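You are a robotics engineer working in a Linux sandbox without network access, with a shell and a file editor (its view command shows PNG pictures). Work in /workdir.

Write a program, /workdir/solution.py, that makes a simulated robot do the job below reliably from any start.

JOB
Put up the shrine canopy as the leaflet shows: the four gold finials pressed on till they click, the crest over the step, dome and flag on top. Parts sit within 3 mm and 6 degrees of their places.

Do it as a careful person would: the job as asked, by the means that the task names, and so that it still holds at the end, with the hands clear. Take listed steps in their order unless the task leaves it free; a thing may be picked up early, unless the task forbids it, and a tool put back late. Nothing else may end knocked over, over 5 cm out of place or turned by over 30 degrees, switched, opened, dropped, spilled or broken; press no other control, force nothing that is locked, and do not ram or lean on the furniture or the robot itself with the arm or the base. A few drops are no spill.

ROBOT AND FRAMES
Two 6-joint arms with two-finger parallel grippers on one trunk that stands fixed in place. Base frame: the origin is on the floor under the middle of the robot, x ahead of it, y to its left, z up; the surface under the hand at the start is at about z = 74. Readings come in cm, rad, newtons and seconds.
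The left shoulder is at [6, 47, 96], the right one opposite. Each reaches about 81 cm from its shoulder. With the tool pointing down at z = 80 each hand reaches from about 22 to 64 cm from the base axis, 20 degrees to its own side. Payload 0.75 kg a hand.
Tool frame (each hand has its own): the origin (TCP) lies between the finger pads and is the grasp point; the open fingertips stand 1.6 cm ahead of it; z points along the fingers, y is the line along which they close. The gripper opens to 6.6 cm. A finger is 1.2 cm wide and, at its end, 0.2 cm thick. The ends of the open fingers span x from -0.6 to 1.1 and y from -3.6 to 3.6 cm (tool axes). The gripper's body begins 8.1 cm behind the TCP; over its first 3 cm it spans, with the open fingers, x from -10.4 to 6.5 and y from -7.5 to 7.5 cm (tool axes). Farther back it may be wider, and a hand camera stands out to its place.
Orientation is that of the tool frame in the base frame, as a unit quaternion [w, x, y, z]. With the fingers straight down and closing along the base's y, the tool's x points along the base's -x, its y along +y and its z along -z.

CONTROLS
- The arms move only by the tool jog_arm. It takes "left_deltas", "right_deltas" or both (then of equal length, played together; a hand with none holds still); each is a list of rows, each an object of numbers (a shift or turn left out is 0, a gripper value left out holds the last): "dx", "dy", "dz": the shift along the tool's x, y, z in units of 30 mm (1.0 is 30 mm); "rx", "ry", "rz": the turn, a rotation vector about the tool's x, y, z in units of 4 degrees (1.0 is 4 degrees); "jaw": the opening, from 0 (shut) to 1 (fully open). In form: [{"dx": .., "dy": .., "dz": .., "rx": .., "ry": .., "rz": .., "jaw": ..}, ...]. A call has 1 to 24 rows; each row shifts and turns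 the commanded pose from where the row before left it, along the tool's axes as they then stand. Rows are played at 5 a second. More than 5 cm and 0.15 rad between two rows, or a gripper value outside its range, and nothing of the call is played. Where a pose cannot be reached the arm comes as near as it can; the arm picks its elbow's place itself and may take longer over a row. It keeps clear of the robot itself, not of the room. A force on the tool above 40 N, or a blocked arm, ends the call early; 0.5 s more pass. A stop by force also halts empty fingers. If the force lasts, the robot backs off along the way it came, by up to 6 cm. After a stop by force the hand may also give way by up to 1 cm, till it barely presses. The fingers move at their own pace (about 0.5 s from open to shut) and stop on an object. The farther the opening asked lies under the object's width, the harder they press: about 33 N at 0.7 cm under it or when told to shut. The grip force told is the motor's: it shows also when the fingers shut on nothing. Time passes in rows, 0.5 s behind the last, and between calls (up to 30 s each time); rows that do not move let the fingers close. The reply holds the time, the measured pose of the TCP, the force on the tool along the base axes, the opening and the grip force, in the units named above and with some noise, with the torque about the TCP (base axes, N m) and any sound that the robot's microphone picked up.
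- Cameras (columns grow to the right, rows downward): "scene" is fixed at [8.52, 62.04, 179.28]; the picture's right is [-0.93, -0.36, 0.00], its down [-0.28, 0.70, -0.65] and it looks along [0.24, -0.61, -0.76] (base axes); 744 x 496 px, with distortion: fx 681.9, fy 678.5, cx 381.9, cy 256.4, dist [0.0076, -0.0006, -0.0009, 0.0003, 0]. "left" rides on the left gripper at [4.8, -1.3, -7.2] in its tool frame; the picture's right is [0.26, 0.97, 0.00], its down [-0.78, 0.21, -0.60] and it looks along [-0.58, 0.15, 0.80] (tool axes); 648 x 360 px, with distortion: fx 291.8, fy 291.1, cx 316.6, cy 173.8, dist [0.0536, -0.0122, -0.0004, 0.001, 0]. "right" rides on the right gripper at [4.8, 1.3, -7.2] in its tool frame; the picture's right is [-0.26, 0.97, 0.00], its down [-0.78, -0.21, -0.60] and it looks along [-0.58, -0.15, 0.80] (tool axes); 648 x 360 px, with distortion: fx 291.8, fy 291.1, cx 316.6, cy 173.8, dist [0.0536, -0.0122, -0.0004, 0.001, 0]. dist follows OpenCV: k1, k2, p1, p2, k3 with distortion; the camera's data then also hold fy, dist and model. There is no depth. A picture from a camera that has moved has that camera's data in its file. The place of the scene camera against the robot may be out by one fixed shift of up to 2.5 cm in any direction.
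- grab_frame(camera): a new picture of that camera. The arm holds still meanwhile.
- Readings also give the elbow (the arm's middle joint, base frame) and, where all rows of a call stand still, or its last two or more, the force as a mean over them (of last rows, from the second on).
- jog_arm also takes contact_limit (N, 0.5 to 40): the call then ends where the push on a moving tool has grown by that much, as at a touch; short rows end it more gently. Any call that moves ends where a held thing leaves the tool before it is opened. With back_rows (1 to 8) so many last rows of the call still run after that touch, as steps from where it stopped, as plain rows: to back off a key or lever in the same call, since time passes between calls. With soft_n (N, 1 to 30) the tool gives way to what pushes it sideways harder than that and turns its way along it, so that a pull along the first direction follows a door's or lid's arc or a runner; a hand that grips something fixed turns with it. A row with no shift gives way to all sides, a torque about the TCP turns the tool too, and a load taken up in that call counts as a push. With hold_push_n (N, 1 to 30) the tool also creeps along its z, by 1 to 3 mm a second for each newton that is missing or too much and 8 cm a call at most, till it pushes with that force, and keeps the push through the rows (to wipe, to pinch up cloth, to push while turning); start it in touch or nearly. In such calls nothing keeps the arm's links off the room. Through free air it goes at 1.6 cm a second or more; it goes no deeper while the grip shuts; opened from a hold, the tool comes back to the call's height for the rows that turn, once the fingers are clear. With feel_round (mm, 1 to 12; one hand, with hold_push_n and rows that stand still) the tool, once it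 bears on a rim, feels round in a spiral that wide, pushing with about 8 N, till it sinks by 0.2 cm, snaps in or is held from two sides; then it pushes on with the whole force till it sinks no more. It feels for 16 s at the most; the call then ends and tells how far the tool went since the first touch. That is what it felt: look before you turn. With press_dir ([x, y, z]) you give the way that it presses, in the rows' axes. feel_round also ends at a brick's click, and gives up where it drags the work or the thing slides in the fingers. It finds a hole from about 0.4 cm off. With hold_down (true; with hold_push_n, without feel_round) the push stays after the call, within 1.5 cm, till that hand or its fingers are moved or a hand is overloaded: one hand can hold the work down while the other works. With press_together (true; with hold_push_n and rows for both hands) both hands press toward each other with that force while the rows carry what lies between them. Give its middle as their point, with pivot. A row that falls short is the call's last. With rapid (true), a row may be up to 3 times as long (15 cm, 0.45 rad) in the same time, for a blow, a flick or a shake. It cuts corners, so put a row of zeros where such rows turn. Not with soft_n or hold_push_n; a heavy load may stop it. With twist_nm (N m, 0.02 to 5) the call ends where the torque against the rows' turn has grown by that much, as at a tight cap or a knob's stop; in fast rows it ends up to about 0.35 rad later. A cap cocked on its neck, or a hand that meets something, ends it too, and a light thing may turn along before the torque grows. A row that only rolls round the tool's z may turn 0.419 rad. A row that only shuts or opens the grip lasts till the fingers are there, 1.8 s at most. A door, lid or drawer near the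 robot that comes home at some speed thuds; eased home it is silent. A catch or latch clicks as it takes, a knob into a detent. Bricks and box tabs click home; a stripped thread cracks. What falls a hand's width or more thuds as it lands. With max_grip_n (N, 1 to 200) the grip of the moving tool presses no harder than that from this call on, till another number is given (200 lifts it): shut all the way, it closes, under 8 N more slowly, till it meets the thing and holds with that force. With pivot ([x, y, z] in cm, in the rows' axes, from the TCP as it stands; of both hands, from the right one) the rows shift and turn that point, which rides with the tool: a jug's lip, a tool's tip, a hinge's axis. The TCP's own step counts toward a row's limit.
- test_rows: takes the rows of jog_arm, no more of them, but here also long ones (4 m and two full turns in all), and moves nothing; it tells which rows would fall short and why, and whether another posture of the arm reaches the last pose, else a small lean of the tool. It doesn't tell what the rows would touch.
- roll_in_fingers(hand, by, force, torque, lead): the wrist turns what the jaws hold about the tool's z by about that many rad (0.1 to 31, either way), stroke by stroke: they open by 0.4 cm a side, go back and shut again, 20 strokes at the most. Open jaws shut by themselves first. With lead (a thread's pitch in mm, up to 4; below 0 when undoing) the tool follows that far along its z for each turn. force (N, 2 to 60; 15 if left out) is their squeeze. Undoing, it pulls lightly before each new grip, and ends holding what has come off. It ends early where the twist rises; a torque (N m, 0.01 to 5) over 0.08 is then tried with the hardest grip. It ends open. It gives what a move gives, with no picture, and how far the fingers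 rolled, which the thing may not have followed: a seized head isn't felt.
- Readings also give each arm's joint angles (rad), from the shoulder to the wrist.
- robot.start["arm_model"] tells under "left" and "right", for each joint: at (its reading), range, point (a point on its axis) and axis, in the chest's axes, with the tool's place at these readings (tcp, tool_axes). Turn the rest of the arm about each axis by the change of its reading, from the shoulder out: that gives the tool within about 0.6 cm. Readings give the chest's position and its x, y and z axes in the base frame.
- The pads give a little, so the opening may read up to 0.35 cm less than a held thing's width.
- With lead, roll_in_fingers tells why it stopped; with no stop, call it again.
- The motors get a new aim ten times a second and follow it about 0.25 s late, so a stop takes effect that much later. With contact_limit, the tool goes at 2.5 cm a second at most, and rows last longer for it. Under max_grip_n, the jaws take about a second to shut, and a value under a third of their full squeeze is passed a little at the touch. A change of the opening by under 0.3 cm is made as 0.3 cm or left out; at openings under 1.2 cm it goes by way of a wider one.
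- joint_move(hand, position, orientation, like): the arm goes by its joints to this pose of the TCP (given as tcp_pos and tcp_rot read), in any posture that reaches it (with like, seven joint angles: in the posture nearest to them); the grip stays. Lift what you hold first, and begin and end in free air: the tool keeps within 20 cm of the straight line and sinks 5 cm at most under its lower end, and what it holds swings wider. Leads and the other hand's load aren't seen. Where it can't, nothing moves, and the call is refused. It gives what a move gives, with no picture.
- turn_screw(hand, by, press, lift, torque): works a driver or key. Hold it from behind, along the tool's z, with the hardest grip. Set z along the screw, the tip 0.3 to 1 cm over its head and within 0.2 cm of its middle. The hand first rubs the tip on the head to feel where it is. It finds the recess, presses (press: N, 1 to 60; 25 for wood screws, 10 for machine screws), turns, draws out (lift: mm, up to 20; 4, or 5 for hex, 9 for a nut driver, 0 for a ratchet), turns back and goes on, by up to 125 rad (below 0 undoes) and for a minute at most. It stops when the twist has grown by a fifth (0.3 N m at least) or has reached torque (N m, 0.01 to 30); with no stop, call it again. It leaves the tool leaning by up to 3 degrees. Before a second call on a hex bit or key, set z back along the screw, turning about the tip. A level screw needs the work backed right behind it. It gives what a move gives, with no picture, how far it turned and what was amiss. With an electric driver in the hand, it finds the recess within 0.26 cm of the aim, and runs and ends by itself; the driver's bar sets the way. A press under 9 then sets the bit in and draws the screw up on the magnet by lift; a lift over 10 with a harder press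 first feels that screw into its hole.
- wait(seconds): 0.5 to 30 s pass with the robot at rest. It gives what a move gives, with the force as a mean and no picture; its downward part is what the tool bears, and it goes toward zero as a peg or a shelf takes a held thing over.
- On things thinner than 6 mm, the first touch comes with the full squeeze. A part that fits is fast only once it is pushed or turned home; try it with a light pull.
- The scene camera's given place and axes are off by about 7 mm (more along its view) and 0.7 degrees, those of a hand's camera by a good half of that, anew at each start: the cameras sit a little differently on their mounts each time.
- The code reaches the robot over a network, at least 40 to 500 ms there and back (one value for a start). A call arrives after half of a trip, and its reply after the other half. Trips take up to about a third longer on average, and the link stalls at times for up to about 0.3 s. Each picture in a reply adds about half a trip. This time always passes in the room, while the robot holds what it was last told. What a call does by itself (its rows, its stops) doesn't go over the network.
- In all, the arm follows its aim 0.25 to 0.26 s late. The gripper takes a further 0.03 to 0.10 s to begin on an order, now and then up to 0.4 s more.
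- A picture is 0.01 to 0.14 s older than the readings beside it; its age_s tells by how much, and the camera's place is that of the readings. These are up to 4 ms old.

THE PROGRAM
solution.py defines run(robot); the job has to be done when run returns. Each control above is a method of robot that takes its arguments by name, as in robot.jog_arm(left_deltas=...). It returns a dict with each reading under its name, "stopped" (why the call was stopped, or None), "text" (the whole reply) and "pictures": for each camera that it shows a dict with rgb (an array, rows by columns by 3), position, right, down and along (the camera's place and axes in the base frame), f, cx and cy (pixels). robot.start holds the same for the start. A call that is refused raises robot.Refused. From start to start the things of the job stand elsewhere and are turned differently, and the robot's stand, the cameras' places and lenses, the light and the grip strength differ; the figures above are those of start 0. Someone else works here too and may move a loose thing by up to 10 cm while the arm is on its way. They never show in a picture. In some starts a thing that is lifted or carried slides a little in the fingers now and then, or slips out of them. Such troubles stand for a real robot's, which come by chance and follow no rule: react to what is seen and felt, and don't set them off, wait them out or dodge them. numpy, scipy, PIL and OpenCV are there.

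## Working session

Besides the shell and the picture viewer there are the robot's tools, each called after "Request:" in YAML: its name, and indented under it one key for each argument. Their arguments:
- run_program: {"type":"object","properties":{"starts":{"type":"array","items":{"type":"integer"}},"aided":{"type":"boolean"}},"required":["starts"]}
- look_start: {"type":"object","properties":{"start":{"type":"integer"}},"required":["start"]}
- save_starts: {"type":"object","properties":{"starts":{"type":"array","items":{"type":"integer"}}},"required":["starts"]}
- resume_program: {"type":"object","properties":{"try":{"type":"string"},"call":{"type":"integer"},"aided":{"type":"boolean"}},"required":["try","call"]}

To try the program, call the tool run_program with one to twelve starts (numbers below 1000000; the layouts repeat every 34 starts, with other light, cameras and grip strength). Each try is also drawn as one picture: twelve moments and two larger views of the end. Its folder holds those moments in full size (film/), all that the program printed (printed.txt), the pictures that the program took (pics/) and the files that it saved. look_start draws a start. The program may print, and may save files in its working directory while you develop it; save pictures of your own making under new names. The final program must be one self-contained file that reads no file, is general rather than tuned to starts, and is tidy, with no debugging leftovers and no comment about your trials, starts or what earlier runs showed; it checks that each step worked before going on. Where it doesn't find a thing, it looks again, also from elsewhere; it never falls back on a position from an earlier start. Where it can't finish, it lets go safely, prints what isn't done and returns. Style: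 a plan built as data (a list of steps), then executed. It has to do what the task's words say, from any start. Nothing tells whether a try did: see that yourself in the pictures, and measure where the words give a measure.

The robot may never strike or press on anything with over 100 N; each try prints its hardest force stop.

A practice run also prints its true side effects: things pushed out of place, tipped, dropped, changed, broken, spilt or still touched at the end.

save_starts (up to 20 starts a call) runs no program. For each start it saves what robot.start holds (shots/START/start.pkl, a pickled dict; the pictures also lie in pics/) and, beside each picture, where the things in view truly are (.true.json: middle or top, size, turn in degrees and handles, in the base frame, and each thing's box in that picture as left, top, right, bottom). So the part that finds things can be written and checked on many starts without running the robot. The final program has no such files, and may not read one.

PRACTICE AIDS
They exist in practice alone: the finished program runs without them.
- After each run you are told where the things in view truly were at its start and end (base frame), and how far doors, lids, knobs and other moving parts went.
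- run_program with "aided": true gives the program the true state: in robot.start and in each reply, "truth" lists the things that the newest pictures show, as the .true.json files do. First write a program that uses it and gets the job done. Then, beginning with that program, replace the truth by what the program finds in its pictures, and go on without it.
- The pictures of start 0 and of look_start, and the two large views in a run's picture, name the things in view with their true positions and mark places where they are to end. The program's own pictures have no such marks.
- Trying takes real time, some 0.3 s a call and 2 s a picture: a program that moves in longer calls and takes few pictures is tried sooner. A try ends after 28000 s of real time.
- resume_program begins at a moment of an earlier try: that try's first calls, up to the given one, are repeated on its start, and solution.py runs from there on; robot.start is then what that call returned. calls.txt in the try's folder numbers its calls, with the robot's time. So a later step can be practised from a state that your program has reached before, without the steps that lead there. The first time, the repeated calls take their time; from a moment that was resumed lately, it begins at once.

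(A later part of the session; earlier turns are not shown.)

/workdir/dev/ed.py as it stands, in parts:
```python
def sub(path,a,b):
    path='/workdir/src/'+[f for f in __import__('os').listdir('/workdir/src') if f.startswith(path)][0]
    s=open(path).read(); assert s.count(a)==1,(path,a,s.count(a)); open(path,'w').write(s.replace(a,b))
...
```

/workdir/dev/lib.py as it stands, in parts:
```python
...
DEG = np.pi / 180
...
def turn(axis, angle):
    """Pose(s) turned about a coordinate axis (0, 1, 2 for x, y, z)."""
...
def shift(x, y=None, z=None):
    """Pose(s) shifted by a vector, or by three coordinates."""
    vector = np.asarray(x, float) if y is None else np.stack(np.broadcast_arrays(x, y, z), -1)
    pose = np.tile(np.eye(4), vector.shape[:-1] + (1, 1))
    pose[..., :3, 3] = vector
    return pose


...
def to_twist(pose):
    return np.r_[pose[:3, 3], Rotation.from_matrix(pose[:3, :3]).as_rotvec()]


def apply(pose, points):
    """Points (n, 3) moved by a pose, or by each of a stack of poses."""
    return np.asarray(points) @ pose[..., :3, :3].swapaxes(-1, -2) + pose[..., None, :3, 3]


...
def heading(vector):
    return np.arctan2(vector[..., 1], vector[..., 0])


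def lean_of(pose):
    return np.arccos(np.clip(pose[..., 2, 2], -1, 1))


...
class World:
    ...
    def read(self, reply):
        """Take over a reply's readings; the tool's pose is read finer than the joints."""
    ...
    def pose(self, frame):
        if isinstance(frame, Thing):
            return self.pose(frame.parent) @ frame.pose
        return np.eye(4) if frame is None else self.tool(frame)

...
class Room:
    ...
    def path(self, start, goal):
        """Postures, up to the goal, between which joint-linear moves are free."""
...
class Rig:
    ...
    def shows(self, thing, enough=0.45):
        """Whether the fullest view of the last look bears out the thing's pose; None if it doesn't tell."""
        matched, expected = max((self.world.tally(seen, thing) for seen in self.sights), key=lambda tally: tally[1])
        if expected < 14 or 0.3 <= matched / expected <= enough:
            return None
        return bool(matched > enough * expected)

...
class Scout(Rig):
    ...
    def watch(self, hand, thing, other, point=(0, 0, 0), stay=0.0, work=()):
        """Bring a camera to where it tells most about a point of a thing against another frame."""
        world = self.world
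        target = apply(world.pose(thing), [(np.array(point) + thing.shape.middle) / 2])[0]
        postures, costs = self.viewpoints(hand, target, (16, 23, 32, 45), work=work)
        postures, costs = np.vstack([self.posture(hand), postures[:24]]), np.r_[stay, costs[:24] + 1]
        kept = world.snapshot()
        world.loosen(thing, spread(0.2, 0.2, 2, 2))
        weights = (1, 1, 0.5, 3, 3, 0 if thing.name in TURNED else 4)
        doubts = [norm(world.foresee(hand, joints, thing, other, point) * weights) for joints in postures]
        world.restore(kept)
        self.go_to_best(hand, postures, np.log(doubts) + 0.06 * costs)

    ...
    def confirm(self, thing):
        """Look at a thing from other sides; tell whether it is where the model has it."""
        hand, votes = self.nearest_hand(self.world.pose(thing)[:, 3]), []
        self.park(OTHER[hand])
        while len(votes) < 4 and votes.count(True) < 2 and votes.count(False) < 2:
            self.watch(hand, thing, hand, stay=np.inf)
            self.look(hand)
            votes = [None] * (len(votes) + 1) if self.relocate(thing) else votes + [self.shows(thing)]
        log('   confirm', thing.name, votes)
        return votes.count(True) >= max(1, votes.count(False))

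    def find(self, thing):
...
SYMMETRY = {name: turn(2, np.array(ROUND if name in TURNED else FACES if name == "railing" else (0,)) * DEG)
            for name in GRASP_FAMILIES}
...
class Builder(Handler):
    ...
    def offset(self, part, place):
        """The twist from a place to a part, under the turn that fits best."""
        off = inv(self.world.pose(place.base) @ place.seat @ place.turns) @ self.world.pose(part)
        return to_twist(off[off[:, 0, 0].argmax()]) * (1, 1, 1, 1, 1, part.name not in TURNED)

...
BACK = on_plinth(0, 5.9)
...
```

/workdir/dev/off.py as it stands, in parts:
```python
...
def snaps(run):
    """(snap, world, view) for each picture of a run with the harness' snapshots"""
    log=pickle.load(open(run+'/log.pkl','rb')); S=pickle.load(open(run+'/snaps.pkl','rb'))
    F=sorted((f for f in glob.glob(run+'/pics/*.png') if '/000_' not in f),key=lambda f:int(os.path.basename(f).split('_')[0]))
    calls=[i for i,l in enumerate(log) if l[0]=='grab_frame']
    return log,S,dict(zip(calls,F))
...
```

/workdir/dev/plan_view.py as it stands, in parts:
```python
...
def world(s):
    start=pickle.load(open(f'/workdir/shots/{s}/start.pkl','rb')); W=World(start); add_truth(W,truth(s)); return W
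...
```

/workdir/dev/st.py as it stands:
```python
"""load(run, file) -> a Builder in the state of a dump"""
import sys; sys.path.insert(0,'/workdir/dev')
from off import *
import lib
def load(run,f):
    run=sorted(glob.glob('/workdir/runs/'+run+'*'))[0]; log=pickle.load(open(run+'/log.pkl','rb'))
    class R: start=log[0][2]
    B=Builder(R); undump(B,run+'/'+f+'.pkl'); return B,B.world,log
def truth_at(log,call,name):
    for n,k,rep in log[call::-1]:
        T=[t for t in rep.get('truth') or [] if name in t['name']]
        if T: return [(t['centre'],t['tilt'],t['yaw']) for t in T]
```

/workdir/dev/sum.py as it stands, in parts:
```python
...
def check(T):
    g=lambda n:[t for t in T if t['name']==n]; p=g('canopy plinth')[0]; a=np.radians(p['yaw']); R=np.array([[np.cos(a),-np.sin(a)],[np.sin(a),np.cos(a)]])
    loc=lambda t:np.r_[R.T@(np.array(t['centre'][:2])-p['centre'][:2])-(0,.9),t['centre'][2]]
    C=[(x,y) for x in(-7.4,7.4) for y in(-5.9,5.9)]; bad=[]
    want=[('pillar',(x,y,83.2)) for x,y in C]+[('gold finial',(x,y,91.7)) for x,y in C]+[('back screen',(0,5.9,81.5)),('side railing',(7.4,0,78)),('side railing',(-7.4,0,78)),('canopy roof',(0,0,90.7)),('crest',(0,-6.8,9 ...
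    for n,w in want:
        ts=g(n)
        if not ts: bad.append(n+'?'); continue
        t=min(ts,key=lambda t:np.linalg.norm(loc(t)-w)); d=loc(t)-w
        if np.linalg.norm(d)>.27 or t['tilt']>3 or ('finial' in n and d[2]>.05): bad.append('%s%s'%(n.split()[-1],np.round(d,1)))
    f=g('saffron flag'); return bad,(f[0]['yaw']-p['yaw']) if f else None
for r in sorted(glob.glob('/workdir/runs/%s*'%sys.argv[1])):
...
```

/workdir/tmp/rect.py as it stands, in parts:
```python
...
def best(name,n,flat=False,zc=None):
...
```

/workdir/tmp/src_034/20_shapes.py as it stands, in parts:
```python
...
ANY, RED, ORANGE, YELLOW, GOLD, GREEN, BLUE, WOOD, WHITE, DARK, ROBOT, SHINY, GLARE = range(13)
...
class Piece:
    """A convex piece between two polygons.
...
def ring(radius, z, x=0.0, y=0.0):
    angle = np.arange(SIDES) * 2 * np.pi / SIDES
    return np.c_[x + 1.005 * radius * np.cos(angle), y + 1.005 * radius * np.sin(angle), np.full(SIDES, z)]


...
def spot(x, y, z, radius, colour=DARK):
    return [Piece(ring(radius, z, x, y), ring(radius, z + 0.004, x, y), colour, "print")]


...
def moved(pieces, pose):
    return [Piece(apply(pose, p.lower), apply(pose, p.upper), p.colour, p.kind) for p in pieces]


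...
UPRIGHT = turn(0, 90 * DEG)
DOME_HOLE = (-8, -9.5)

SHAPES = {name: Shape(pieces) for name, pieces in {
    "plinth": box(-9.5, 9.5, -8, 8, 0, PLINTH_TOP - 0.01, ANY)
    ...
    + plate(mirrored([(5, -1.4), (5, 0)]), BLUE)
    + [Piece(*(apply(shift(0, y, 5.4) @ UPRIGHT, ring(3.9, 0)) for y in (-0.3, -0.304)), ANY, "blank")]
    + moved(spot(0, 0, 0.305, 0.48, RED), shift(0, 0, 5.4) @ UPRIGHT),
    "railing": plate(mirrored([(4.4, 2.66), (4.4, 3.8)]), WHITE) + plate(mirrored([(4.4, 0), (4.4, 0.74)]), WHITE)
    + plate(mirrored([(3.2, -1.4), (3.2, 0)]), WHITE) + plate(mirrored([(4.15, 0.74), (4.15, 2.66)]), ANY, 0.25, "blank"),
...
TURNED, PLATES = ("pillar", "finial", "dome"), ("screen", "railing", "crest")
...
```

```bash
cd /workdir && python3 - <<'EOF'
s=open('dev/sum.py').read()
s=s.replace("    f=g('saffron flag');","    for n in('back screen','crest','canopy roof'):\n        for t in g(n):\n            if abs((t['yaw']-p['yaw']+180)%360-180)>4: bad.append('%s YAW %d'%(n,t['yaw']-p['yaw']))\n    f=g('saffron flag');")
open('dev/sum.py','w').write(s)
EOF
python3 dev/sum.py 034; for r in 029 030 031 032 033; do python3 dev/sum.py $r | grep YAW | cut -c1-200; done; grep -hE "best hand|TIPPED|checked" runs/034_start*/log.txt | grep -v "best hand" | cut -c1-120; awk '$1>=20 && $1<=260' runs/034_start52/log.txt | grep -v "close \|drawn" | cut -c1-200 | head -50
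```

```text
## 034_start36 963 END t 1343.8 cpu 199 bad,flagyaw ([], -1.0)
## 034_start42 994 END t 1337.8 cpu 229 bad,flagyaw ([], 2.0)
## 034_start44 1076 END t 1403.9 cpu 219 bad,flagyaw ([], 2.0)
    882 the crest is not where it was | seat run approach watch measure insist @ crest
## 034_start46 1249 END t 1452.7 cpu 235 bad,flagyaw ([], -2.0)
   1042 the roof is not where it was | seat run level measure insist @ crest
## 034_start49 1045 END t 1285.0 cpu 210 bad,flagyaw ([], 1.0)
## 034_start50 922 END t 1211.9 cpu 216 bad,flagyaw (['railing[14.8 -0.1  0. ]'], 2.0)
## 034_start51 926 END t 1119.4 cpu 253 bad,flagyaw ([], 0.0)
## 034_start52 1069 END t 1544.9 cpu 245 bad,flagyaw (['back screen YAW 180'], 2.0)
## 034_start53 974 END t 1263.9 cpu 208 bad,flagyaw ([], -1.0)
    317 the railing is not where it was | seat run lower measure insist @ left railing
## 034_start56 980 END t 1545.3 cpu 208 bad,flagyaw ([], 1.0)
    195 the railing has shifted in the fingers | seat run approach @ right railing
## 034_start57 1061 END t 1244.0 cpu 231 bad,flagyaw ([], -1.0)
    982 no free way for the right arm | fetch hand_over reach_for travel path @ flag
## 034_start58 1030 END t 1287.6 cpu 230 bad,flagyaw ([], 3.0)
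## 029_start2 236 END t 411.8 cpu 119 bad,flagyaw (['pillar[-9.9 19.7 -0.8]', 'pillar[-9.9  7.9 -0.8]', 'pillar[-24.7  19.7  -0.8]', 'pillar[-24.7   7.9  -0.8]', 'finial[-10.5   5.2 -14. ]', 'finial[-
## 029_start8 841 END t 1408.1 cpu 408 bad,flagyaw (['pillar[-4.9 19.1 -0.8]', 'pillar[-4.9  7.3 -0.8]', 'pillar[-19.7  19.1  -0.8]', 'pillar[-19.7   7.3  -0.8]', 'finial[ -7.1   4.7 -14. ]', 'finial[
## 030_start32 1169 END t 1214.7 cpu 246 bad,flagyaw (['pillar[ 24.5 -12.8  -0.8]', 'pillar[ 24.5 -24.6  -0.8]', 'pillar[  9.7 -12.8  -0.8]', 'pillar[  9.7 -24.6  -0.8]', 'finial[ 23.    1.6 -14. ]', 
 512 TIPPED -1 [([48.2, 0.4, 81.5], 0)]
 516    checked [ 0.02 -0.03  0.   -0.81  0.2   0.11] 97/106 [([48.2, 0.4, 81.5], 0)]
 574 TIPPED -1 [([46.6, -4.8, 81.5], 0)]
 580    checked [ 0.   -0.02 -0.03 -0.79 -0.04 -0.06] 101/103 [([46.6, -4.8, 81.5], 0)]
 577 TIPPED 1 [([52.1, 0.4, 81.5], 5)]
 588    checked [-0.   -0.04 -0.01  4.07  0.19  0.14] 101/103 [([52.1, 0.4, 81.5], 5)]
 614    checked [ 0.02 -0.02 -0.04 -0.99  0.26  0.02] 102/104 [([52.5, 0.4, 81.5], 0)]
 737 TIPPED 1 [([52.3, -14.2, 81.5], 5)]
 743    checked [-0.   -0.04  0.    4.38  0.11  0.05] 104/107 [([52.3, -14.2, 81.5], 5)]
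 761    checked [ 0.04 -0.04  0.04  2.76  0.18  0.01] 84/94 [([52.8, -14.2, 81.5], 0)]
 775    checked [ 0.04 -0.03  0.02 -0.35  0.   -0.03] 99/101 [([52.8, -14.2, 81.5], 0)]
 580 TIPPED 1 [([47.8, -2.8, 81.5], 5)]
 586    checked [-0.02 -0.05  0.03  4.39 -0.08  0.07] 105/113 [([47.8, -2.8, 81.5], 5)]
 613    checked [-0.02 -0.01 -0.02 -0.52  0.01  0.03] 109/117 [([48.2, -2.8, 81.5], 0)]
 514 TIPPED 1 [([41.4, 0.1, 81.5], 0)]
 523    checked [ 0.06 -0.03 -0.02 -0.41  0.23  0.2 ] 82/87 [([41.4, 0.1, 81.5], 0)]
 536 TIPPED -1 [([39.1, -16.9, 81.5], 0)]
 542    checked [ 0.07 -0.02 -0.04 -0.71 -0.21 -0.11] 104/106 [([39.1, -16.9, 81.5], 0)]
 508 TIPPED -1 [([39.8, -0.2, 81.5], 5)]
 532    checked [   0.04    0.08   -0.      0.07   -7.18 -178.92] 92/95 [([39.8, -0.2, 81.5], 5)]
 565 TIPPED 1 [([38.2, -6.7, 81.5], 0)]
 569    checked [ 0.05 -0.04 -0.   -0.4  -0.27 -0.14] 105/107 [([38.2, -6.7, 81.5], 0)]
 553 TIPPED 1 [([43.4, -0.2, 81.5], 0)]
 561    checked [ 0.03 -0.02 -0.01 -0.64 -0.08 -0.02] 104/111 [([43.4, -0.2, 81.5], 0)]
 570 TIPPED -1 [([42.4, -23.9, 81.5], 5)]
 577    checked [ 0.03 -0.01 -0.03 -5.39  0.04 -0.19] 116/121 [([42.4, -23.9, 81.5], 5)]
 594    checked [ 0.    0.06 -0.    0.01  0.16 -0.02] 63/67 [([42.0, -23.9, 81.5], 0)]
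 558 TIPPED -1 [([42.7, -7.1, 81.5], 5)]
 564    checked [ 0.03  0.06  0.02 -4.68  0.1  -0.15] 83/87 [([42.7, -7.1, 81.5], 5)]
 587    checked [ 0.05 -0.03 -0.   -0.24 -0.15 -0.09] 120/125 [([42.3, -7.1, 81.5], 0)]
  67    confirm flag [True, True]
  74    confirm dome [True, True]
  74 == get the flag out of the way t 130.3 cpu 35
  74 [('parts tray', array([42.07, 32.43, 73.99]), -87), ('roof tray', array([ 44.99, -27.2 ,  74.  ]), -87), ('plinth', array([43.94,  3.01, 74.01]), -87), ('dome', array([ 33.5 , -11.81,  75.33]), 0
  74 == get the dome out of the way t 130.3 cpu 80
  74 dome right 15 cost 0.0 0.0 [0. 0. 6.]
  85    waiting [0. 0. 3.] [1.6 1.6]
  95    tip [-0.08 -0.03  2.89] rot [-0.12  0.24 -0.53] [5.6, 5.6, -2.6] 68/83 77/84 3/8 92/99 [([35.3, -19.8, 81.9], 1)]
  98    tip [-0.07 -0.06  1.11] rot [-0.14  0.21 -0.2 ] [2.4, 1.8, 5.2] 69/81 70/77 8/12 77/79 [([35.2, -19.8, 80.0], 1)]
 104    tip [ 0.05  0.04 -0.41] rot [-0.55  0.61 -0.41] [2.4, 2.9, 4.8] 64/78 49/57 11/14 67/71 [([35.3, -19.7, 78.6], 1)]
 107    tip [ 0.08  0.05 -1.12] rot [-0.05 -0.09 -0.17] [1.7, 2.4, 10.0] 72/83 49/57 11/16 62/71 [([35.3, -19.7, 77.9], 0)]
 112    seated [-0.07  0.09  0.08  0.43  0.13 -0.  ] 91/98 59/66 [([35.3, -19.7, 77.9], 0)]
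 112 == draw the plinth within reach t 207.5 cpu 86
 146 == get the flag out of the way t 253.3 cpu 89
 146 == get the dome out of the way t 253.3 cpu 90
 146 == bring the screen within reach t 253.3 cpu 90
 146 == back screen t 253.3 cpu 91
 146 screen left 1 cost 0.3 15.0 [0.  0.  8.3]
 164    waiting [0. 0. 3.] [1.6 1.6]
 173    tip [ 0.29 -0.02  2.91] rot [ 0.38  3.99 -0.35] [-6.3, 9.1, -1.4] 16/34 62/66 107/113 131/141 [([39.5, -0.7, 86.1], 4)]
 176    tip [-0.38 -0.07  1.09] rot [ 0.16  5.23 -0.26] [1.7, -1.9, 4.4] 14/25 78/86 95/95 125/130 [([39.4, -0.2, 84.4], 5)]
 181    tip [-0.42 -0.01 -0.53] rot [-0.11  5.65 -0.1 ] [2.3, -3.7, 4.2] 15/23 69/78 87/88 88/92 [([39.5, -0.2, 82.8], 6)]
 184    tip [-0.3  -0.01 -0.99] rot [-0.18  5.87 -0.15] [-12.2, 16.1, -0.8] 14/22 58/67 85/87 90/98 [([39.5, -0.3, 82.4], 6)]
 187    tip [-0.12  0.07 -1.15] rot [-0.36  6.39 -0.25] [-13.5, 19.7, -0.2] 15/25 53/64 91/92 67/72 [([39.6, -0.6, 82.2], 6)]
 190    tip [-0.11  0.09 -1.16] rot [-0.47  6.45  0.19] [-12.2, 19.7, -0.1] 15/28 57/66 105/105 74/77 [([39.6, -0.7, 82.3], 6)]
 193    tip [-0.01  0.06 -0.78] rot [-0.02  0.46  0.2 ] [12.7, -17.3, -2.6] 15/26 60/66 91/94 71/80 [([39.6, -0.2, 82.1], 0)]
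 196    tip [-0.01  0.04 -1.4 ] rot [-0.08 -0.   -0.03] [2.5, -2.7, 4.1] 16/34 53/61 86/91 67/72 [([39.6, -0.2, 81.5], 0)]
 201    seated [ 0.05 -0.03  0.   -0.48 -0.45 -0.21] 23/32 66/73 [([39.6, -0.1, 81.5], 0)]
 212    confirm screen [True, True]
 212 == put the tray back t 341.5 cpu 99
 212 == right railing t 341.5 cpu 99
 212 railing left 86 cost 2.7 30.0 [ 2.95 -0.    2.86]
 224    waiting [0.  1.2 3. ] [1.15 1.6 ]
 233    tip [0.1  1.21 2.86] rot [-0.46  6.25 -0.48] [-1.9, 11.8, 1.4] 17/19 75/88 154/157 158/195 [([33.3, -8.8, 82.5], 6)]
 237    tip [-0.4  -0.06  1.04] rot [-0.18  6.91 -0.19] [0.8, -3.1, 3.1] 18/23 64/82 148/158 172/194 [([33.7, -7.5, 80.7], 7)]
 241    tip [-0.36  0.03 -0.61] rot [-0.14  6.83 -0.1 ] [-0.9, 2.9, 3.7] 5/9 48/60 108/124 129/178 [([33.7, -7.6, 79.1], 7)]
 244    tip [-0.2   0.07 -0.65] rot [-0.03  6.64 -0.26] [0.2, 4.3, 2.9] 2/7 47/58 104/116 150/182 [([33.5, -7.6, 79.1], 7)]
 247    tip [-0.09  0.07 -0.73] rot [-0.08  7.11 -0.27] [4.5, -7.0, 1.6] 2/10 47/59 103/116 141/177 [([33.4, -7.6, 79.0], 7)]
 250    tip [-0.11  0.   -0.82] rot [-0.21  7.42 -0.44] [5.1, -9.4, 1.0] 3/11 46/60 110/119 133/185 [([33.4, -7.5, 78.9], 7)]
 253    tip [ 0.02  0.03 -0.57] rot [-0.07  0.14  0.12] [-1.4, 9.9, -3.2] 5/7 44/57 93/109 135/179 [([33.6, -7.5, 78.8], 0)]
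 256    tip [-0.09  0.06 -1.42] rot [ 0.17  0.93 -0.24] [0.1, -7.3, 8.2] 2/9 54/63 92/100 124/169 [([33.6, -7.5, 78.0], 0)]
```

```bash
cd /workdir && awk '$1>=490 && $1<=640' runs/034_start52/log.txt | grep -v "close \|drawn" | cut -c1-200 | head -50; python3 - <<'EOF'
import sys; sys.path.insert(0,'/workdir/dev')
from st import *
S=pickle.load(open('/workdir/runs/034_start52/snaps.pkl','rb'))
for s in S:
    if 490<=s['call']<=535: print(s['call'],s['hand'],[(nm,p[:3,3].round(1).tolist(),round(np.degrees(heading(p[:,0]))),round(lean_of(p)*57.3),n) for nm,p,n in s['things'] if nm in('screen',)])
EOF
python3 tmp/z2.py 034_start52:screen:512 034_start52:screen:516 034_start52:screen:526 034_start52:screen:532
```

```text
 493    seated [-0.02 -0.    0.1  -0.27 -0.02  0.  ] 70/95 80/103 [([27.5, 7.0, 83.2], 0)]
 493 == see that the screen is still upright t 720.0 cpu 141
 493    best hand left 0.11879766016485752 [ 0.09 -0.26 -0.96]
 508 TIPPED -1 [([39.8, -0.2, 81.5], 5)]
 515    relocated screen [49 71] [70 74] [39.04 -0.05 76.77] 5.453735470123443
 519    relocated screen [18 43] [56 61] [39.06 -0.15 76.64] 6.783631345236367
 523    relocated screen [34 52] [87 93] [39.1  -0.12 76.77] 4.593408198677989
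 523    confirm screen [None, None, None, None]
 532    confirm screen [True, True]
 532    checked [   0.04    0.08   -0.      0.07   -7.18 -178.92] 92/95 [([39.8, -0.2, 81.5], 5)]
 532 screen left 9 cost 11.0 15.0 [0.  0.  8.3]
 596    waiting [ 1.2 -1.2  3. ] [-0.32  0.42]
 604    tip [ 1.3  -1.41  2.7 ] rot [ 0.1 -6.1  3. ] [-0.6, 2.3, 1.8] 15/27 49/65 216/253 245/340 [([38.2, -0.9, 86.1], 5)]
 608    tip [0.19 0.08 1.09] rot [-0.43 -4.35  0.77] [-8.3, 8.5, 1.5] 15/21 60/62 132/167 290/360 [([39.5, 0.1, 84.3], 4)]
 613    tip [ 0.26 -0.02 -0.51] rot [-0.3  -3.71  0.84] [1.7, -2.0, 5.1] 18/18 36/39 114/147 246/308 [([39.4, 0.0, 82.7], 4)]
 616    tip [ 0.12 -0.04 -0.93] rot [-0.88 -4.7   0.56] [8.6, -8.1, 7.8] 11/12 34/40 96/125 241/301 [([39.4, 0.2, 82.3], 6)]
 619    tip [ 0.27 -0.06 -1.18] rot [-0.99 -6.63  0.51] [8.7, -8.4, 7.0] 11/11 39/42 89/119 239/314 [([39.4, 0.3, 82.2], 7)]
 622    tip [ 0.28 -0.06 -1.23] rot [-0.29 -7.25  0.4 ] [11.8, -13.9, 5.4] 13/13 43/46 89/118 266/325 [([39.3, 0.4, 82.2], 7)]
 625    tip [ 0.14  0.04 -0.16] rot [-0.12 -0.85  0.27] [-11.6, 14.2, 2.0] 26/26 41/45 96/121 238/305 [([39.4, -0.2, 82.8], 1)]
 628    tip [ 0.18  0.06 -0.15] rot [-0.24 -0.73  0.28] [-9.6, 15.2, 7.1] 15/15 35/41 94/124 239/307 [([39.5, -0.3, 82.8], 1)]
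 631    tip [ 0.31  0.06 -0.29] rot [-0.59 -1.77  0.42] [-0.5, 2.3, 12.8] 14/14 37/40 102/127 226/302 [([39.5, -0.3, 82.7], 2)]
 634    tip [ 0.21  0.06 -0.23] rot [-0.3  -0.51  0.09] [-10.1, 16.0, 11.9] 14/14 27/39 98/124 193/299 [([39.5, -0.4, 82.7], 2)]
 637    tip [ 0.59  0.14 -0.72] rot [-0.02 -4.34 -0.  ] [1.5, 1.0, 17.1] 11/12 35/39 88/113 206/309 [([39.5, -0.3, 82.5], 4)]
492 left [('screen', [39.1, -0.1, 76.8], -89, 0, (73, 75))]
493 right [('screen', [39.1, -0.1, 76.8], -89, 0, (73, 79))]
500 left [('screen', [39.1, -0.1, 76.8], -89, 1, (40, 55))]
502 left [('screen', [39.0, -0.1, 76.8], -89, 1, (39, 58))]
515 right [('screen', [39.1, -0.1, 76.8], -90, 2, (49, 71))]
518 right [('screen', [39.1, -0.1, 76.7], -89, 6, (58, 74))]
519 right [('screen', [39.1, -0.1, 76.7], -89, 6, (18, 43))]
523 right [('screen', [39.1, -0.2, 76.7], -89, 5, (34, 52))]
526 right [('screen', [0.0, 0.0, -1000.0], 0, 0, (0, 0))]
529 right [('screen', [39.1, -0.1, 76.8], 91, 5, (74, 78))]
532 right [('screen', [39.1, -0.1, 76.8], 91, 5, (92, 95))]
```

View /workdir/tmp/m1.png

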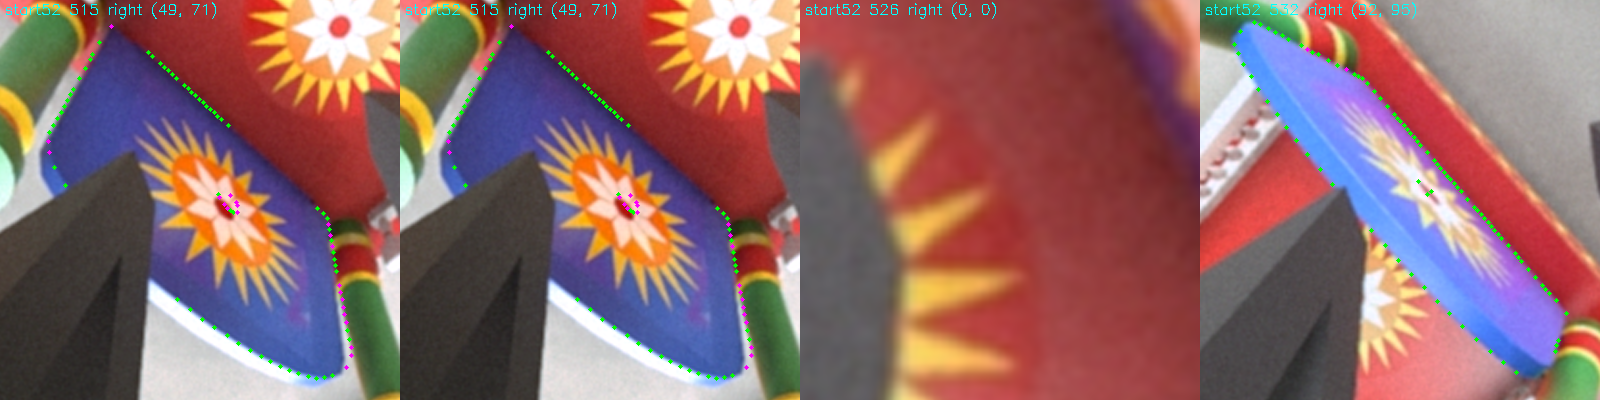

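```bash
cd /workdir && python3 - <<'EOF'
import sys; sys.path.insert(0,'/workdir/dev')
from st import *
S=pickle.load(open('/workdir/runs/034_start52/snaps.pkl','rb'))
for s in S:
    if 490<=s['call']<=535:
        P={nm:p for nm,p,n in s['things']}
        print(s['call'],s['hand'],to_twist(inv(P['plinth']@BACK[1])@P['screen'])*(1,1,1,57,57,57),[(nm[:3],n) for nm,p,n in s['things'] if n[1]>10 and nm in('plinth','pillar','screen','railing')])
EOF
python3 tmp/z2.py 034_start52:screen:518 034_start52:screen:519 034_start52:screen:523 034_start52:plinth:519
```

```text
492 left [ 0.05 -0.01 -0.01 -0.47 -0.13 -0.15] [('scr', (73, 75)), ('rai', (35, 43)), ('rai', (22, 45)), ('pil', (70, 95)), ('pil', (16, 25)), ('pil', (66, 79)), ('pli', (47, 61))]
493 right [ 0.05 -0.01 -0.01 -0.47 -0.13 -0.15] [('scr', (73, 79)), ('rai', (72, 93)), ('pil', (36, 37)), ('pil', (80, 103)), ('pil', (17, 21)), ('pil', (78, 98)), ('pli', (27, 27))]
500 left [ 0.05 -0.01 -0.01 -0.47 -0.13 -0.15] [('scr', (40, 55)), ('rai', (64, 99)), ('pil', (90, 101)), ('pil', (81, 94))]
502 left [ 0.05 -0.01 -0.01 -0.47 -0.13 -0.15] [('scr', (39, 58)), ('rai', (53, 81)), ('pil', (72, 84)), ('pil', (89, 101))]
515 right [ 0.01  0.02 -0.02 -2.07  0.63 -0.78] [('scr', (49, 71)), ('rai', (11, 23)), ('rai', (20, 21)), ('pil', (42, 59)), ('pil', (94, 109)), ('pil', (87, 111)), ('pli', (31, 31))]
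518 right [-0.01  0.02 -0.08 -5.69  0.19 -0.23] [('scr', (58, 74)), ('rai', (13, 25)), ('rai', (40, 49)), ('pil', (29, 41)), ('pil', (25, 34))]
519 right [-0.01  0.04 -0.09 -5.75  0.27 -0.26] [('scr', (18, 43)), ('rai', (15, 25)), ('rai', (36, 48)), ('pil', (31, 43)), ('pil', (26, 34))]
523 right [ 0.08  0.03 -0.08 -5.17 -0.32  0.19] [('scr', (34, 52)), ('rai', (21, 43)), ('rai', (8, 16)), ('pil', (108, 119)), ('pil', (37, 55)), ('pil', (58, 76)), ('pli', (63, 68))]
526 right [   -4.39   -40.67 -1076.71     0.07     0.21    88.26] [('rai', (49, 62)), ('rai', (18, 41)), ('pil', (81, 104)), ('pil', (28, 52)), ('pil', (56, 73)), ('pli', (83, 137))]
529 right [  0.05   0.08  -0.01  -0.22   7.17 178.91] [('scr', (74, 78)), ('rai', (55, 67)), ('rai', (17, 30)), ('pil', (118, 127)), ('pil', (73, 97)), ('pil', (75, 92)), ('pli', (43, 45))]
532 right [   0.04    0.08   -0.      0.07   -7.18 -178.92] [('scr', (92, 95)), ('rai', (60, 71)), ('rai', (20, 34)), ('pil', (115, 126)), ('pil', (78, 102)), ('pil', (74, 91)), ('pli', (42, 45))]
```

View /workdir/tmp/m1.png

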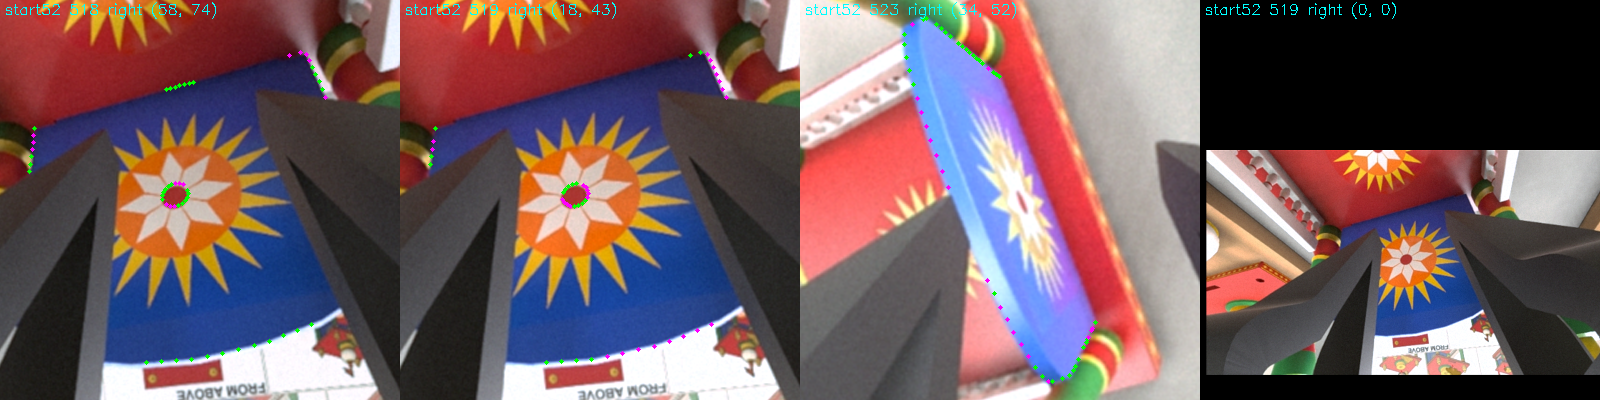

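```bash
cd /workdir && cat > tmp/e5.py <<'EOF'
import sys; sys.path.insert(0,'/workdir/dev')
from ed import *
sub('65','''np.r_[stay, costs[:24] + 1]
''','''np.r_[0, costs[:24] + 1]
        costs += np.where(norm(postures - postures[0], axis=1) < 0.3, stay, 0)
''')
sub('65','''        return votes.count(True) >= max(1, votes.count(False))
''','''        votes[-1] = self.shows(thing)
        return votes.count(True) >= max(1, votes.count(False))
''')
sub('90','''        """The twist from a place to a part, under the turn that fits best."""
        off = inv(self.world.pose(place.base) @ place.seat @ place.turns) @ self.world.pose(part)
''','''        """The twist from a place to a part, under the turn that fits best; both faces of a plate look alike."""
        turns = SYMMETRY["railing"] if part.name in PLATES else place.turns
        off = inv(self.world.pose(place.base) @ place.seat @ turns) @ self.world.pose(part)
''')
sub('20','''    + [Piece(*(apply(shift(0, y, 5.4) @ UPRIGHT, ring(3.9, 0)) for y in (-0.3, -0.304)), ANY, "blank")]
    + moved(spot(0, 0, 0.305, 0.48, RED), shift(0, 0, 5.4) @ UPRIGHT),
''','''    + [p for tilt in (90, -90) for p in moved(SUN, shift(0, 0, 5.4) @ turn(0, tilt * DEG))],
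''')
sub('20','''DOME_HOLE = (-8, -9.5)
''','''DOME_HOLE = (-8, -9.5)
SUN = [Piece(ring(3.9, 0.3), ring(3.9, 0.304), ANY, "blank")] + spot(0, 0, 0.305, 0.48, RED)
''')
EOF
python3 tmp/e5.py; grep -n "UPRIGHT" src/*.py; sed -n 1,84p src/20_shapes.py; awk '$1>=1020 && $1<=1085' runs/034_start46/log.txt | grep -v "close \|drawn" | cut -c1-200;  awk '$1>=865 && $1<=915' runs/034_start44/log.txt | grep -v "close \|drawn" | cut -c1-200
```

```text
src/20_shapes.py:116:UPRIGHT = turn(0, 90 * DEG)
# ---------------------------------------------------------------- shapes of the things

ANY, RED, ORANGE, YELLOW, GOLD, GREEN, BLUE, WOOD, WHITE, DARK, ROBOT, SHINY, GLARE = range(13)
SIDES = 20


@dataclass
class Piece:
    """A convex piece between two polygons.

    Its kind tells which edges show: all ("flat"), rims and outline ("round"), only the
    upper polygon ("print", which has no bulk) or none ("blank").
    """
    lower: np.ndarray
    upper: np.ndarray
    colour: int
    kind: str = "flat"

    def hull(self):
        """The two polygons, with a cone widened to a cylinder."""
        if self.kind != "round":
            return self.lower, self.upper
        radius = max(self.lower[0, 0], self.upper[0, 0])
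        return ring(radius, self.lower[0, 2]), ring(radius, self.upper[0, 2])


def ring(radius, z, x=0.0, y=0.0):
    angle = np.arange(SIDES) * 2 * np.pi / SIDES
    return np.c_[x + 1.005 * radius * np.cos(angle), y + 1.005 * radius * np.sin(angle), np.full(SIDES, z)]


def square(x0, x1, y0, y1, z):
    return np.array([(x0, y0, z), (x1, y0, z), (x1, y1, z), (x0, y1, z)], float)


def box(x0, x1, y0, y1, z0, z1, colour, kind="flat"):
    return [Piece(square(x0, x1, y0, y1, z0), square(x0, x1, y0, y1, z1), colour, kind)]


def lathe(start, *steps):
    """Turned body from a start (radius, z) and steps (radius, z, colour)."""
    points = [start] + [step[:2] for step in steps]
    return [Piece(ring(*a), ring(*b), step[2], "round")
            for a, b, step in zip(points, points[1:], steps) if b[1] > a[1]]


def plate(outline, colour, half=0.3, kind="flat"):
    """Upright plate with a convex outline of (x, z) points."""
    faces = [np.array([(x, y, z) for x, z in outline], float) for y in (half, -half)]
    return [Piece(*faces, colour, kind)]


def mirrored(half):
    return list(half) + [(-x, z) for x, z in reversed(half) if x]


def spot(x, y, z, radius, colour=DARK):
    return [Piece(ring(radius, z, x, y), ring(radius, z + 0.004, x, y), colour, "print")]


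def slot(x, y, z, length, width):
    return box(x - length / 2, x + length / 2, y - width / 2, y + width / 2, z, z + 0.004, DARK, "print")


def moved(pieces, pose):
    return [Piece(apply(pose, p.lower), apply(pose, p.upper), p.colour, p.kind) for p in pieces]


def planes_of(a, b):
    """Outward normals and offsets of the sides, then of the two ends, padded to one length."""
    caps = [np.cross(c, np.roll(c, -1, 0)).sum(0) for c in (a, b)]
    normals = unit(np.vstack([np.cross(np.roll(a + b, -1, 0) - a - b, b - a), caps]))
    anchors = np.vstack([a, a[0], b[0]])
    normals *= np.sign(((anchors - (a + b).mean(0) / 2) * normals).sum(1))[:, None]
    return np.c_[normals, (normals * anchors).sum(1)][np.minimum(np.arange(SIDES + 2), len(a) + 1)]


def ball_round(points):
    middle = (points.min(0) + points.max(0)) / 2
    return np.r_[middle, norm(points - middle, axis=1).max()]


class Shape:
    """Pieces made ready for ray casts, distance tests and edge tracking."""
1022 REFUSED joint_move it found no way there; nothing moved
1028    tip [ 0.72 -0.09  3.39] rot [ 0.13  7.34 -0.58] [-3.2, -2.9, 1.2] 22/26 31/50 70/109 47/64 [([40.0, -14.9, 95.7], 8)]
1031    tip [-0.35  0.17  1.13] rot [-0.12  8.66  0.03] [1.2, 0.9, 4.8] 6/23 31/52 62/106 51/64 [([40.2, -13.9, 93.6], 9)]
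1036    tip [-0.79  0.02 -0.46] rot [ 1.14 11.19  0.25] [3.5, 1.7, 11.0] 14/19 12/28 42/83 38/62 [([40.1, -13.7, 92.3], 10)]
1039    tip [-0.98 -0.03 -0.49] rot [ 0.85 13.13  1.01] [9.5, 9.9, 13.3] 21/23 14/28 37/87 30/61 [([40.0, -14.1, 92.3], 10)]
1042    tip [-0.35 -0.28 -0.63] rot [ 0.68 13.26  1.62] [10.7, 14.6, 12.8] 22/23 11/29 14/82 20/60 [([39.7, -14.8, 92.3], 10)]
1042 !! TROUBLE the roof is not where it was | fit bring seat run level measure insist
1052    confirm plinth [True, True]
1056    confirm roof [True, True]
1059    waiting [0. 0. 3.] [1.6 1.6]
1065 REFUSED joint_move it found no way there; nothing moved
1067 REFUSED joint_move it found no way there; nothing moved
1072    tip [-0.01  0.04  2.91] rot [ -0.28 -10.4   -0.38] [-5.6, -7.4, -0.8] 20/28 26/47 54/106 45/57 [([40.1, -13.9, 95.8], 13)]
1075    tip [0.33 0.13 1.18] rot [-0.03 -9.08 -0.09] [13.3, 14.6, 0.7] 21/28 27/47 44/84 46/63 [([40.2, -14.3, 94.0], 11)]
1080    tip [ 0.38 -0.09 -0.52] rot [ 0.41 -9.6  -0.07] [3.3, 4.0, 5.3] 26/27 17/19 35/72 43/55 [([39.9, -14.3, 92.4], 11)]
1083    tip [ 0.33 -0.02 -0.56] rot [  0.39 -10.18  -0.62] [-10.8, -13.4, -1.2] 23/24 14/22 35/72 39/57 [([40.0, -14.1, 92.4], 11)]
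 873    waiting [0. 0. 3.] [1.6 1.6]
 882    tip [0.07 0.04 3.11] rot [ 0.18  7.55 -0.04] [-4.0, -5.8, 0.0] 17/22 9/41 119/158 108/156 [([39.8, -0.3, 95.9], 8)]
 882 !! TROUBLE the crest is not where it was | fit bring seat run approach watch measure insist
 886 REFUSED joint_move it found no way there; nothing moved
 888 REFUSED joint_move it found no way there; nothing moved
 895    confirm crest [True, True]
 900    waiting [0. 0. 3.] [1.6 1.6]
 909    tip [ 0.04 -0.01  2.98] rot [ 0.3  8.5 -0.1] [-5.2, -5.7, 0.2] 12/20 17/36 122/163 93/131 [([39.8, -0.3, 95.6], 8)]
 912    tip [-0.3   0.05  1.1 ] rot [0.23 8.82 0.1 ] [3.0, 3.0, 5.0] 10/22 16/34 105/149 82/124 [([39.8, 0.1, 93.7], 9)]
```

```bash
cd /workdir && cat dev/build.sh && grep -n "UPRIGHT" -r src dev/*.py | head && wc -l src/*.py && cat dev/spy.py
```

```text
#!/bin/bash
# build.sh [extra files]: src + harness -> dev/lib.py and (with extras) solution.py
cd /workdir; cat src/*.py dev/spy.py > dev/lib.py
cat src/*.py dev/spy.py "$@" > solution.py
src/20_shapes.py:116:UPRIGHT = turn(0, 90 * DEG)
dev/lib.py:278:UPRIGHT = turn(0, 90 * DEG)
dev/lib.py:297:    + [Piece(*(apply(shift(0, y, 5.4) @ UPRIGHT, ring(3.9, 0)) for y in (-0.3, -0.304)), ANY, "blank")]
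dev/lib.py:298:    + moved(spot(0, 0, 0.305, 0.48, RED), shift(0, 0, 5.4) @ UPRIGHT),
    43 src/00_head.py
   119 src/10_maths.py
   193 src/20_shapes.py
   244 src/30_vision.py
   330 src/40_world.py
   120 src/45_finding.py
   121 src/50_room.py
   208 src/60_rig.py
   141 src/65_scout.py
   137 src/70_grasps.py
   312 src/80_handling.py
   133 src/85_seating.py
   302 src/90_job.py
    62 src/95_plan.py
  2465 total


# ---- development harness (never part of the final program)
import pickle, time, os, traceback, sys
np.set_printoptions(precision=2, suppress=True, linewidth=200)
LOGF=[None]; SPY=[None]; STEPS=set()
def log(*a):
    if LOGF[0]: print('%4d'%(len(SPY[0].log)-1),*a,file=LOGF[0],flush=True)
class Spy:
    def __init__(s, robot):
        s.r = robot; s.start = robot.start; s.Refused = robot.Refused; s.log = [('start', {}, robot.start)]; s.last = robot.start; s.snaps=[]; s.truth=robot.start.get('truth')
    def __getattr__(s, name):
        def call(**k):
            try: rep = getattr(s.r, name)(**k)
            except s.Refused as e:
                s.log.append((name, k, {'refused': str(e)})); log('REFUSED', name, e); raise
            slim = dict(rep); slim['pictures'] = {c: {a: b for a, b in p.items() if a != 'rgb'} for c, p in rep.get('pictures', {}).items()}
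            s.log.append((name, k, slim)); s.truth=rep.get('truth')
            if 'clock' in rep:
                s.last = rep
                if tail(rep): log('TEXT', name, tail(rep)[:260])
            return rep
        return call
def tail(rep): return ' | '.join(l for l in rep['text'].split('\n') if not l.startswith(('left_', 'right_', 'chest', 'clock')) and 'joints allow' not in l and not l.startswith('stops so far') and ' mean' not in l[:40])
def seen(R,t): return ' '.join('%d/%d'%tuple(R.world.tally(s,t)) for s in R.sights)
def true_finial(R,part):
    p=R.world.pose(part)[:3,3]; T=SPY[0] and SPY[0].truth
    return [(t['centre'],t['tilt']) for t in T or [] if part.name in t['name'] and norm(np.array(t['centre'][:2])-p[:2])<3]
def true_near(goal):
    T=SPY[0] and SPY[0].truth
    return [(t['centre'],t['tilt']) for t in T or [] if 'finial' in t['name'] and norm(np.array(t['centre'][:2])-goal[:2,3])<4]
def log_step(R,at):
    if at not in STEPS and SPY[0]:
        STEPS.add(at); W=R.world
        log('==',PLAN[at][0],'t',SPY[0].last.get('clock'),'cpu %.0f'%time.process_time())
        if at==1: log([(n,W.named(n).pose[:3,3],round(np.degrees(heading(W.named(n).pose[:,0])))) for n in KIT])
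        if LOGF[0]: dump(R,'state_%d.pkl'%at)
def log_trouble(R):
    tb=traceback.extract_tb(sys.exc_info()[2]); log('!! TROUBLE',sys.exc_info()[1],'|',' '.join(f.name for f in tb[1:]))
    if LOGF[0]: dump(R,'trouble_%d.pkl'%(len(SPY[0].log)-1))
def dump(R,path):
    W=R.world; ix=lambda p:W.things.index(p) if isinstance(p,Thing) else p
    pickle.dump(dict(joints=W.joints,gap=W.gap,errors=W.errors,measured_at=W.measured_at,cov=W.cov.astype(np.float32),things=[(t.pose,ix(t.parent),t.seat) for t in W.things],
        rig={k:v for k,v in R.__dict__.items() if k in('aim','backdrop','visited','width','drawn','surveyed','tray_home','setbacks')}),open(path,'wb'))
def undump(R,path):
    d=pickle.load(open(path,'rb')); W=R.world
    for k in('joints','gap','errors','measured_at'): setattr(W,k,d[k])
    W.cov=d['cov'].astype(float)
    seats=[a[2] for _,_,a in PLAN if len(a)==3]
    for t,(p,par,seat) in zip(W.things,d['things']): t.pose,t.parent,t.seat=p,W.things[par] if isinstance(par,int) else par,None if seat is None else min(seats,key=lambda s:norm(s-seat))
    R.__dict__.update(d['rig'])
_update=World.update
def _recorded(W,view):
    out=_update(W,view); r=SPY[0]
    if r: r.snaps.append(dict(call=len(r.log)-1,hand=view.hand,joints=dict(W.joints),gap=dict(W.gap),errors={h:e.copy() for h,e in W.errors.items()},measured_at=dict(W.measured_at),things=[(t.name,W.pose(t),out.get(t,(0,0))) for t in W.things]))
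    return out
World.update=_recorded
_run=run
def run(robot):
    r=SPY[0]=Spy(robot); LOGF[0]=open('log.txt','w')
    try: _run(r)
    except Exception: traceback.print_exc(); log(traceback.format_exc())
    finally:
        log('END t',r.last.get('clock'),'cpu %.0f'%time.process_time()); pickle.dump(r.log,open('log.pkl','wb')); pickle.dump(r.snaps,open('snaps.pkl','wb'))
```

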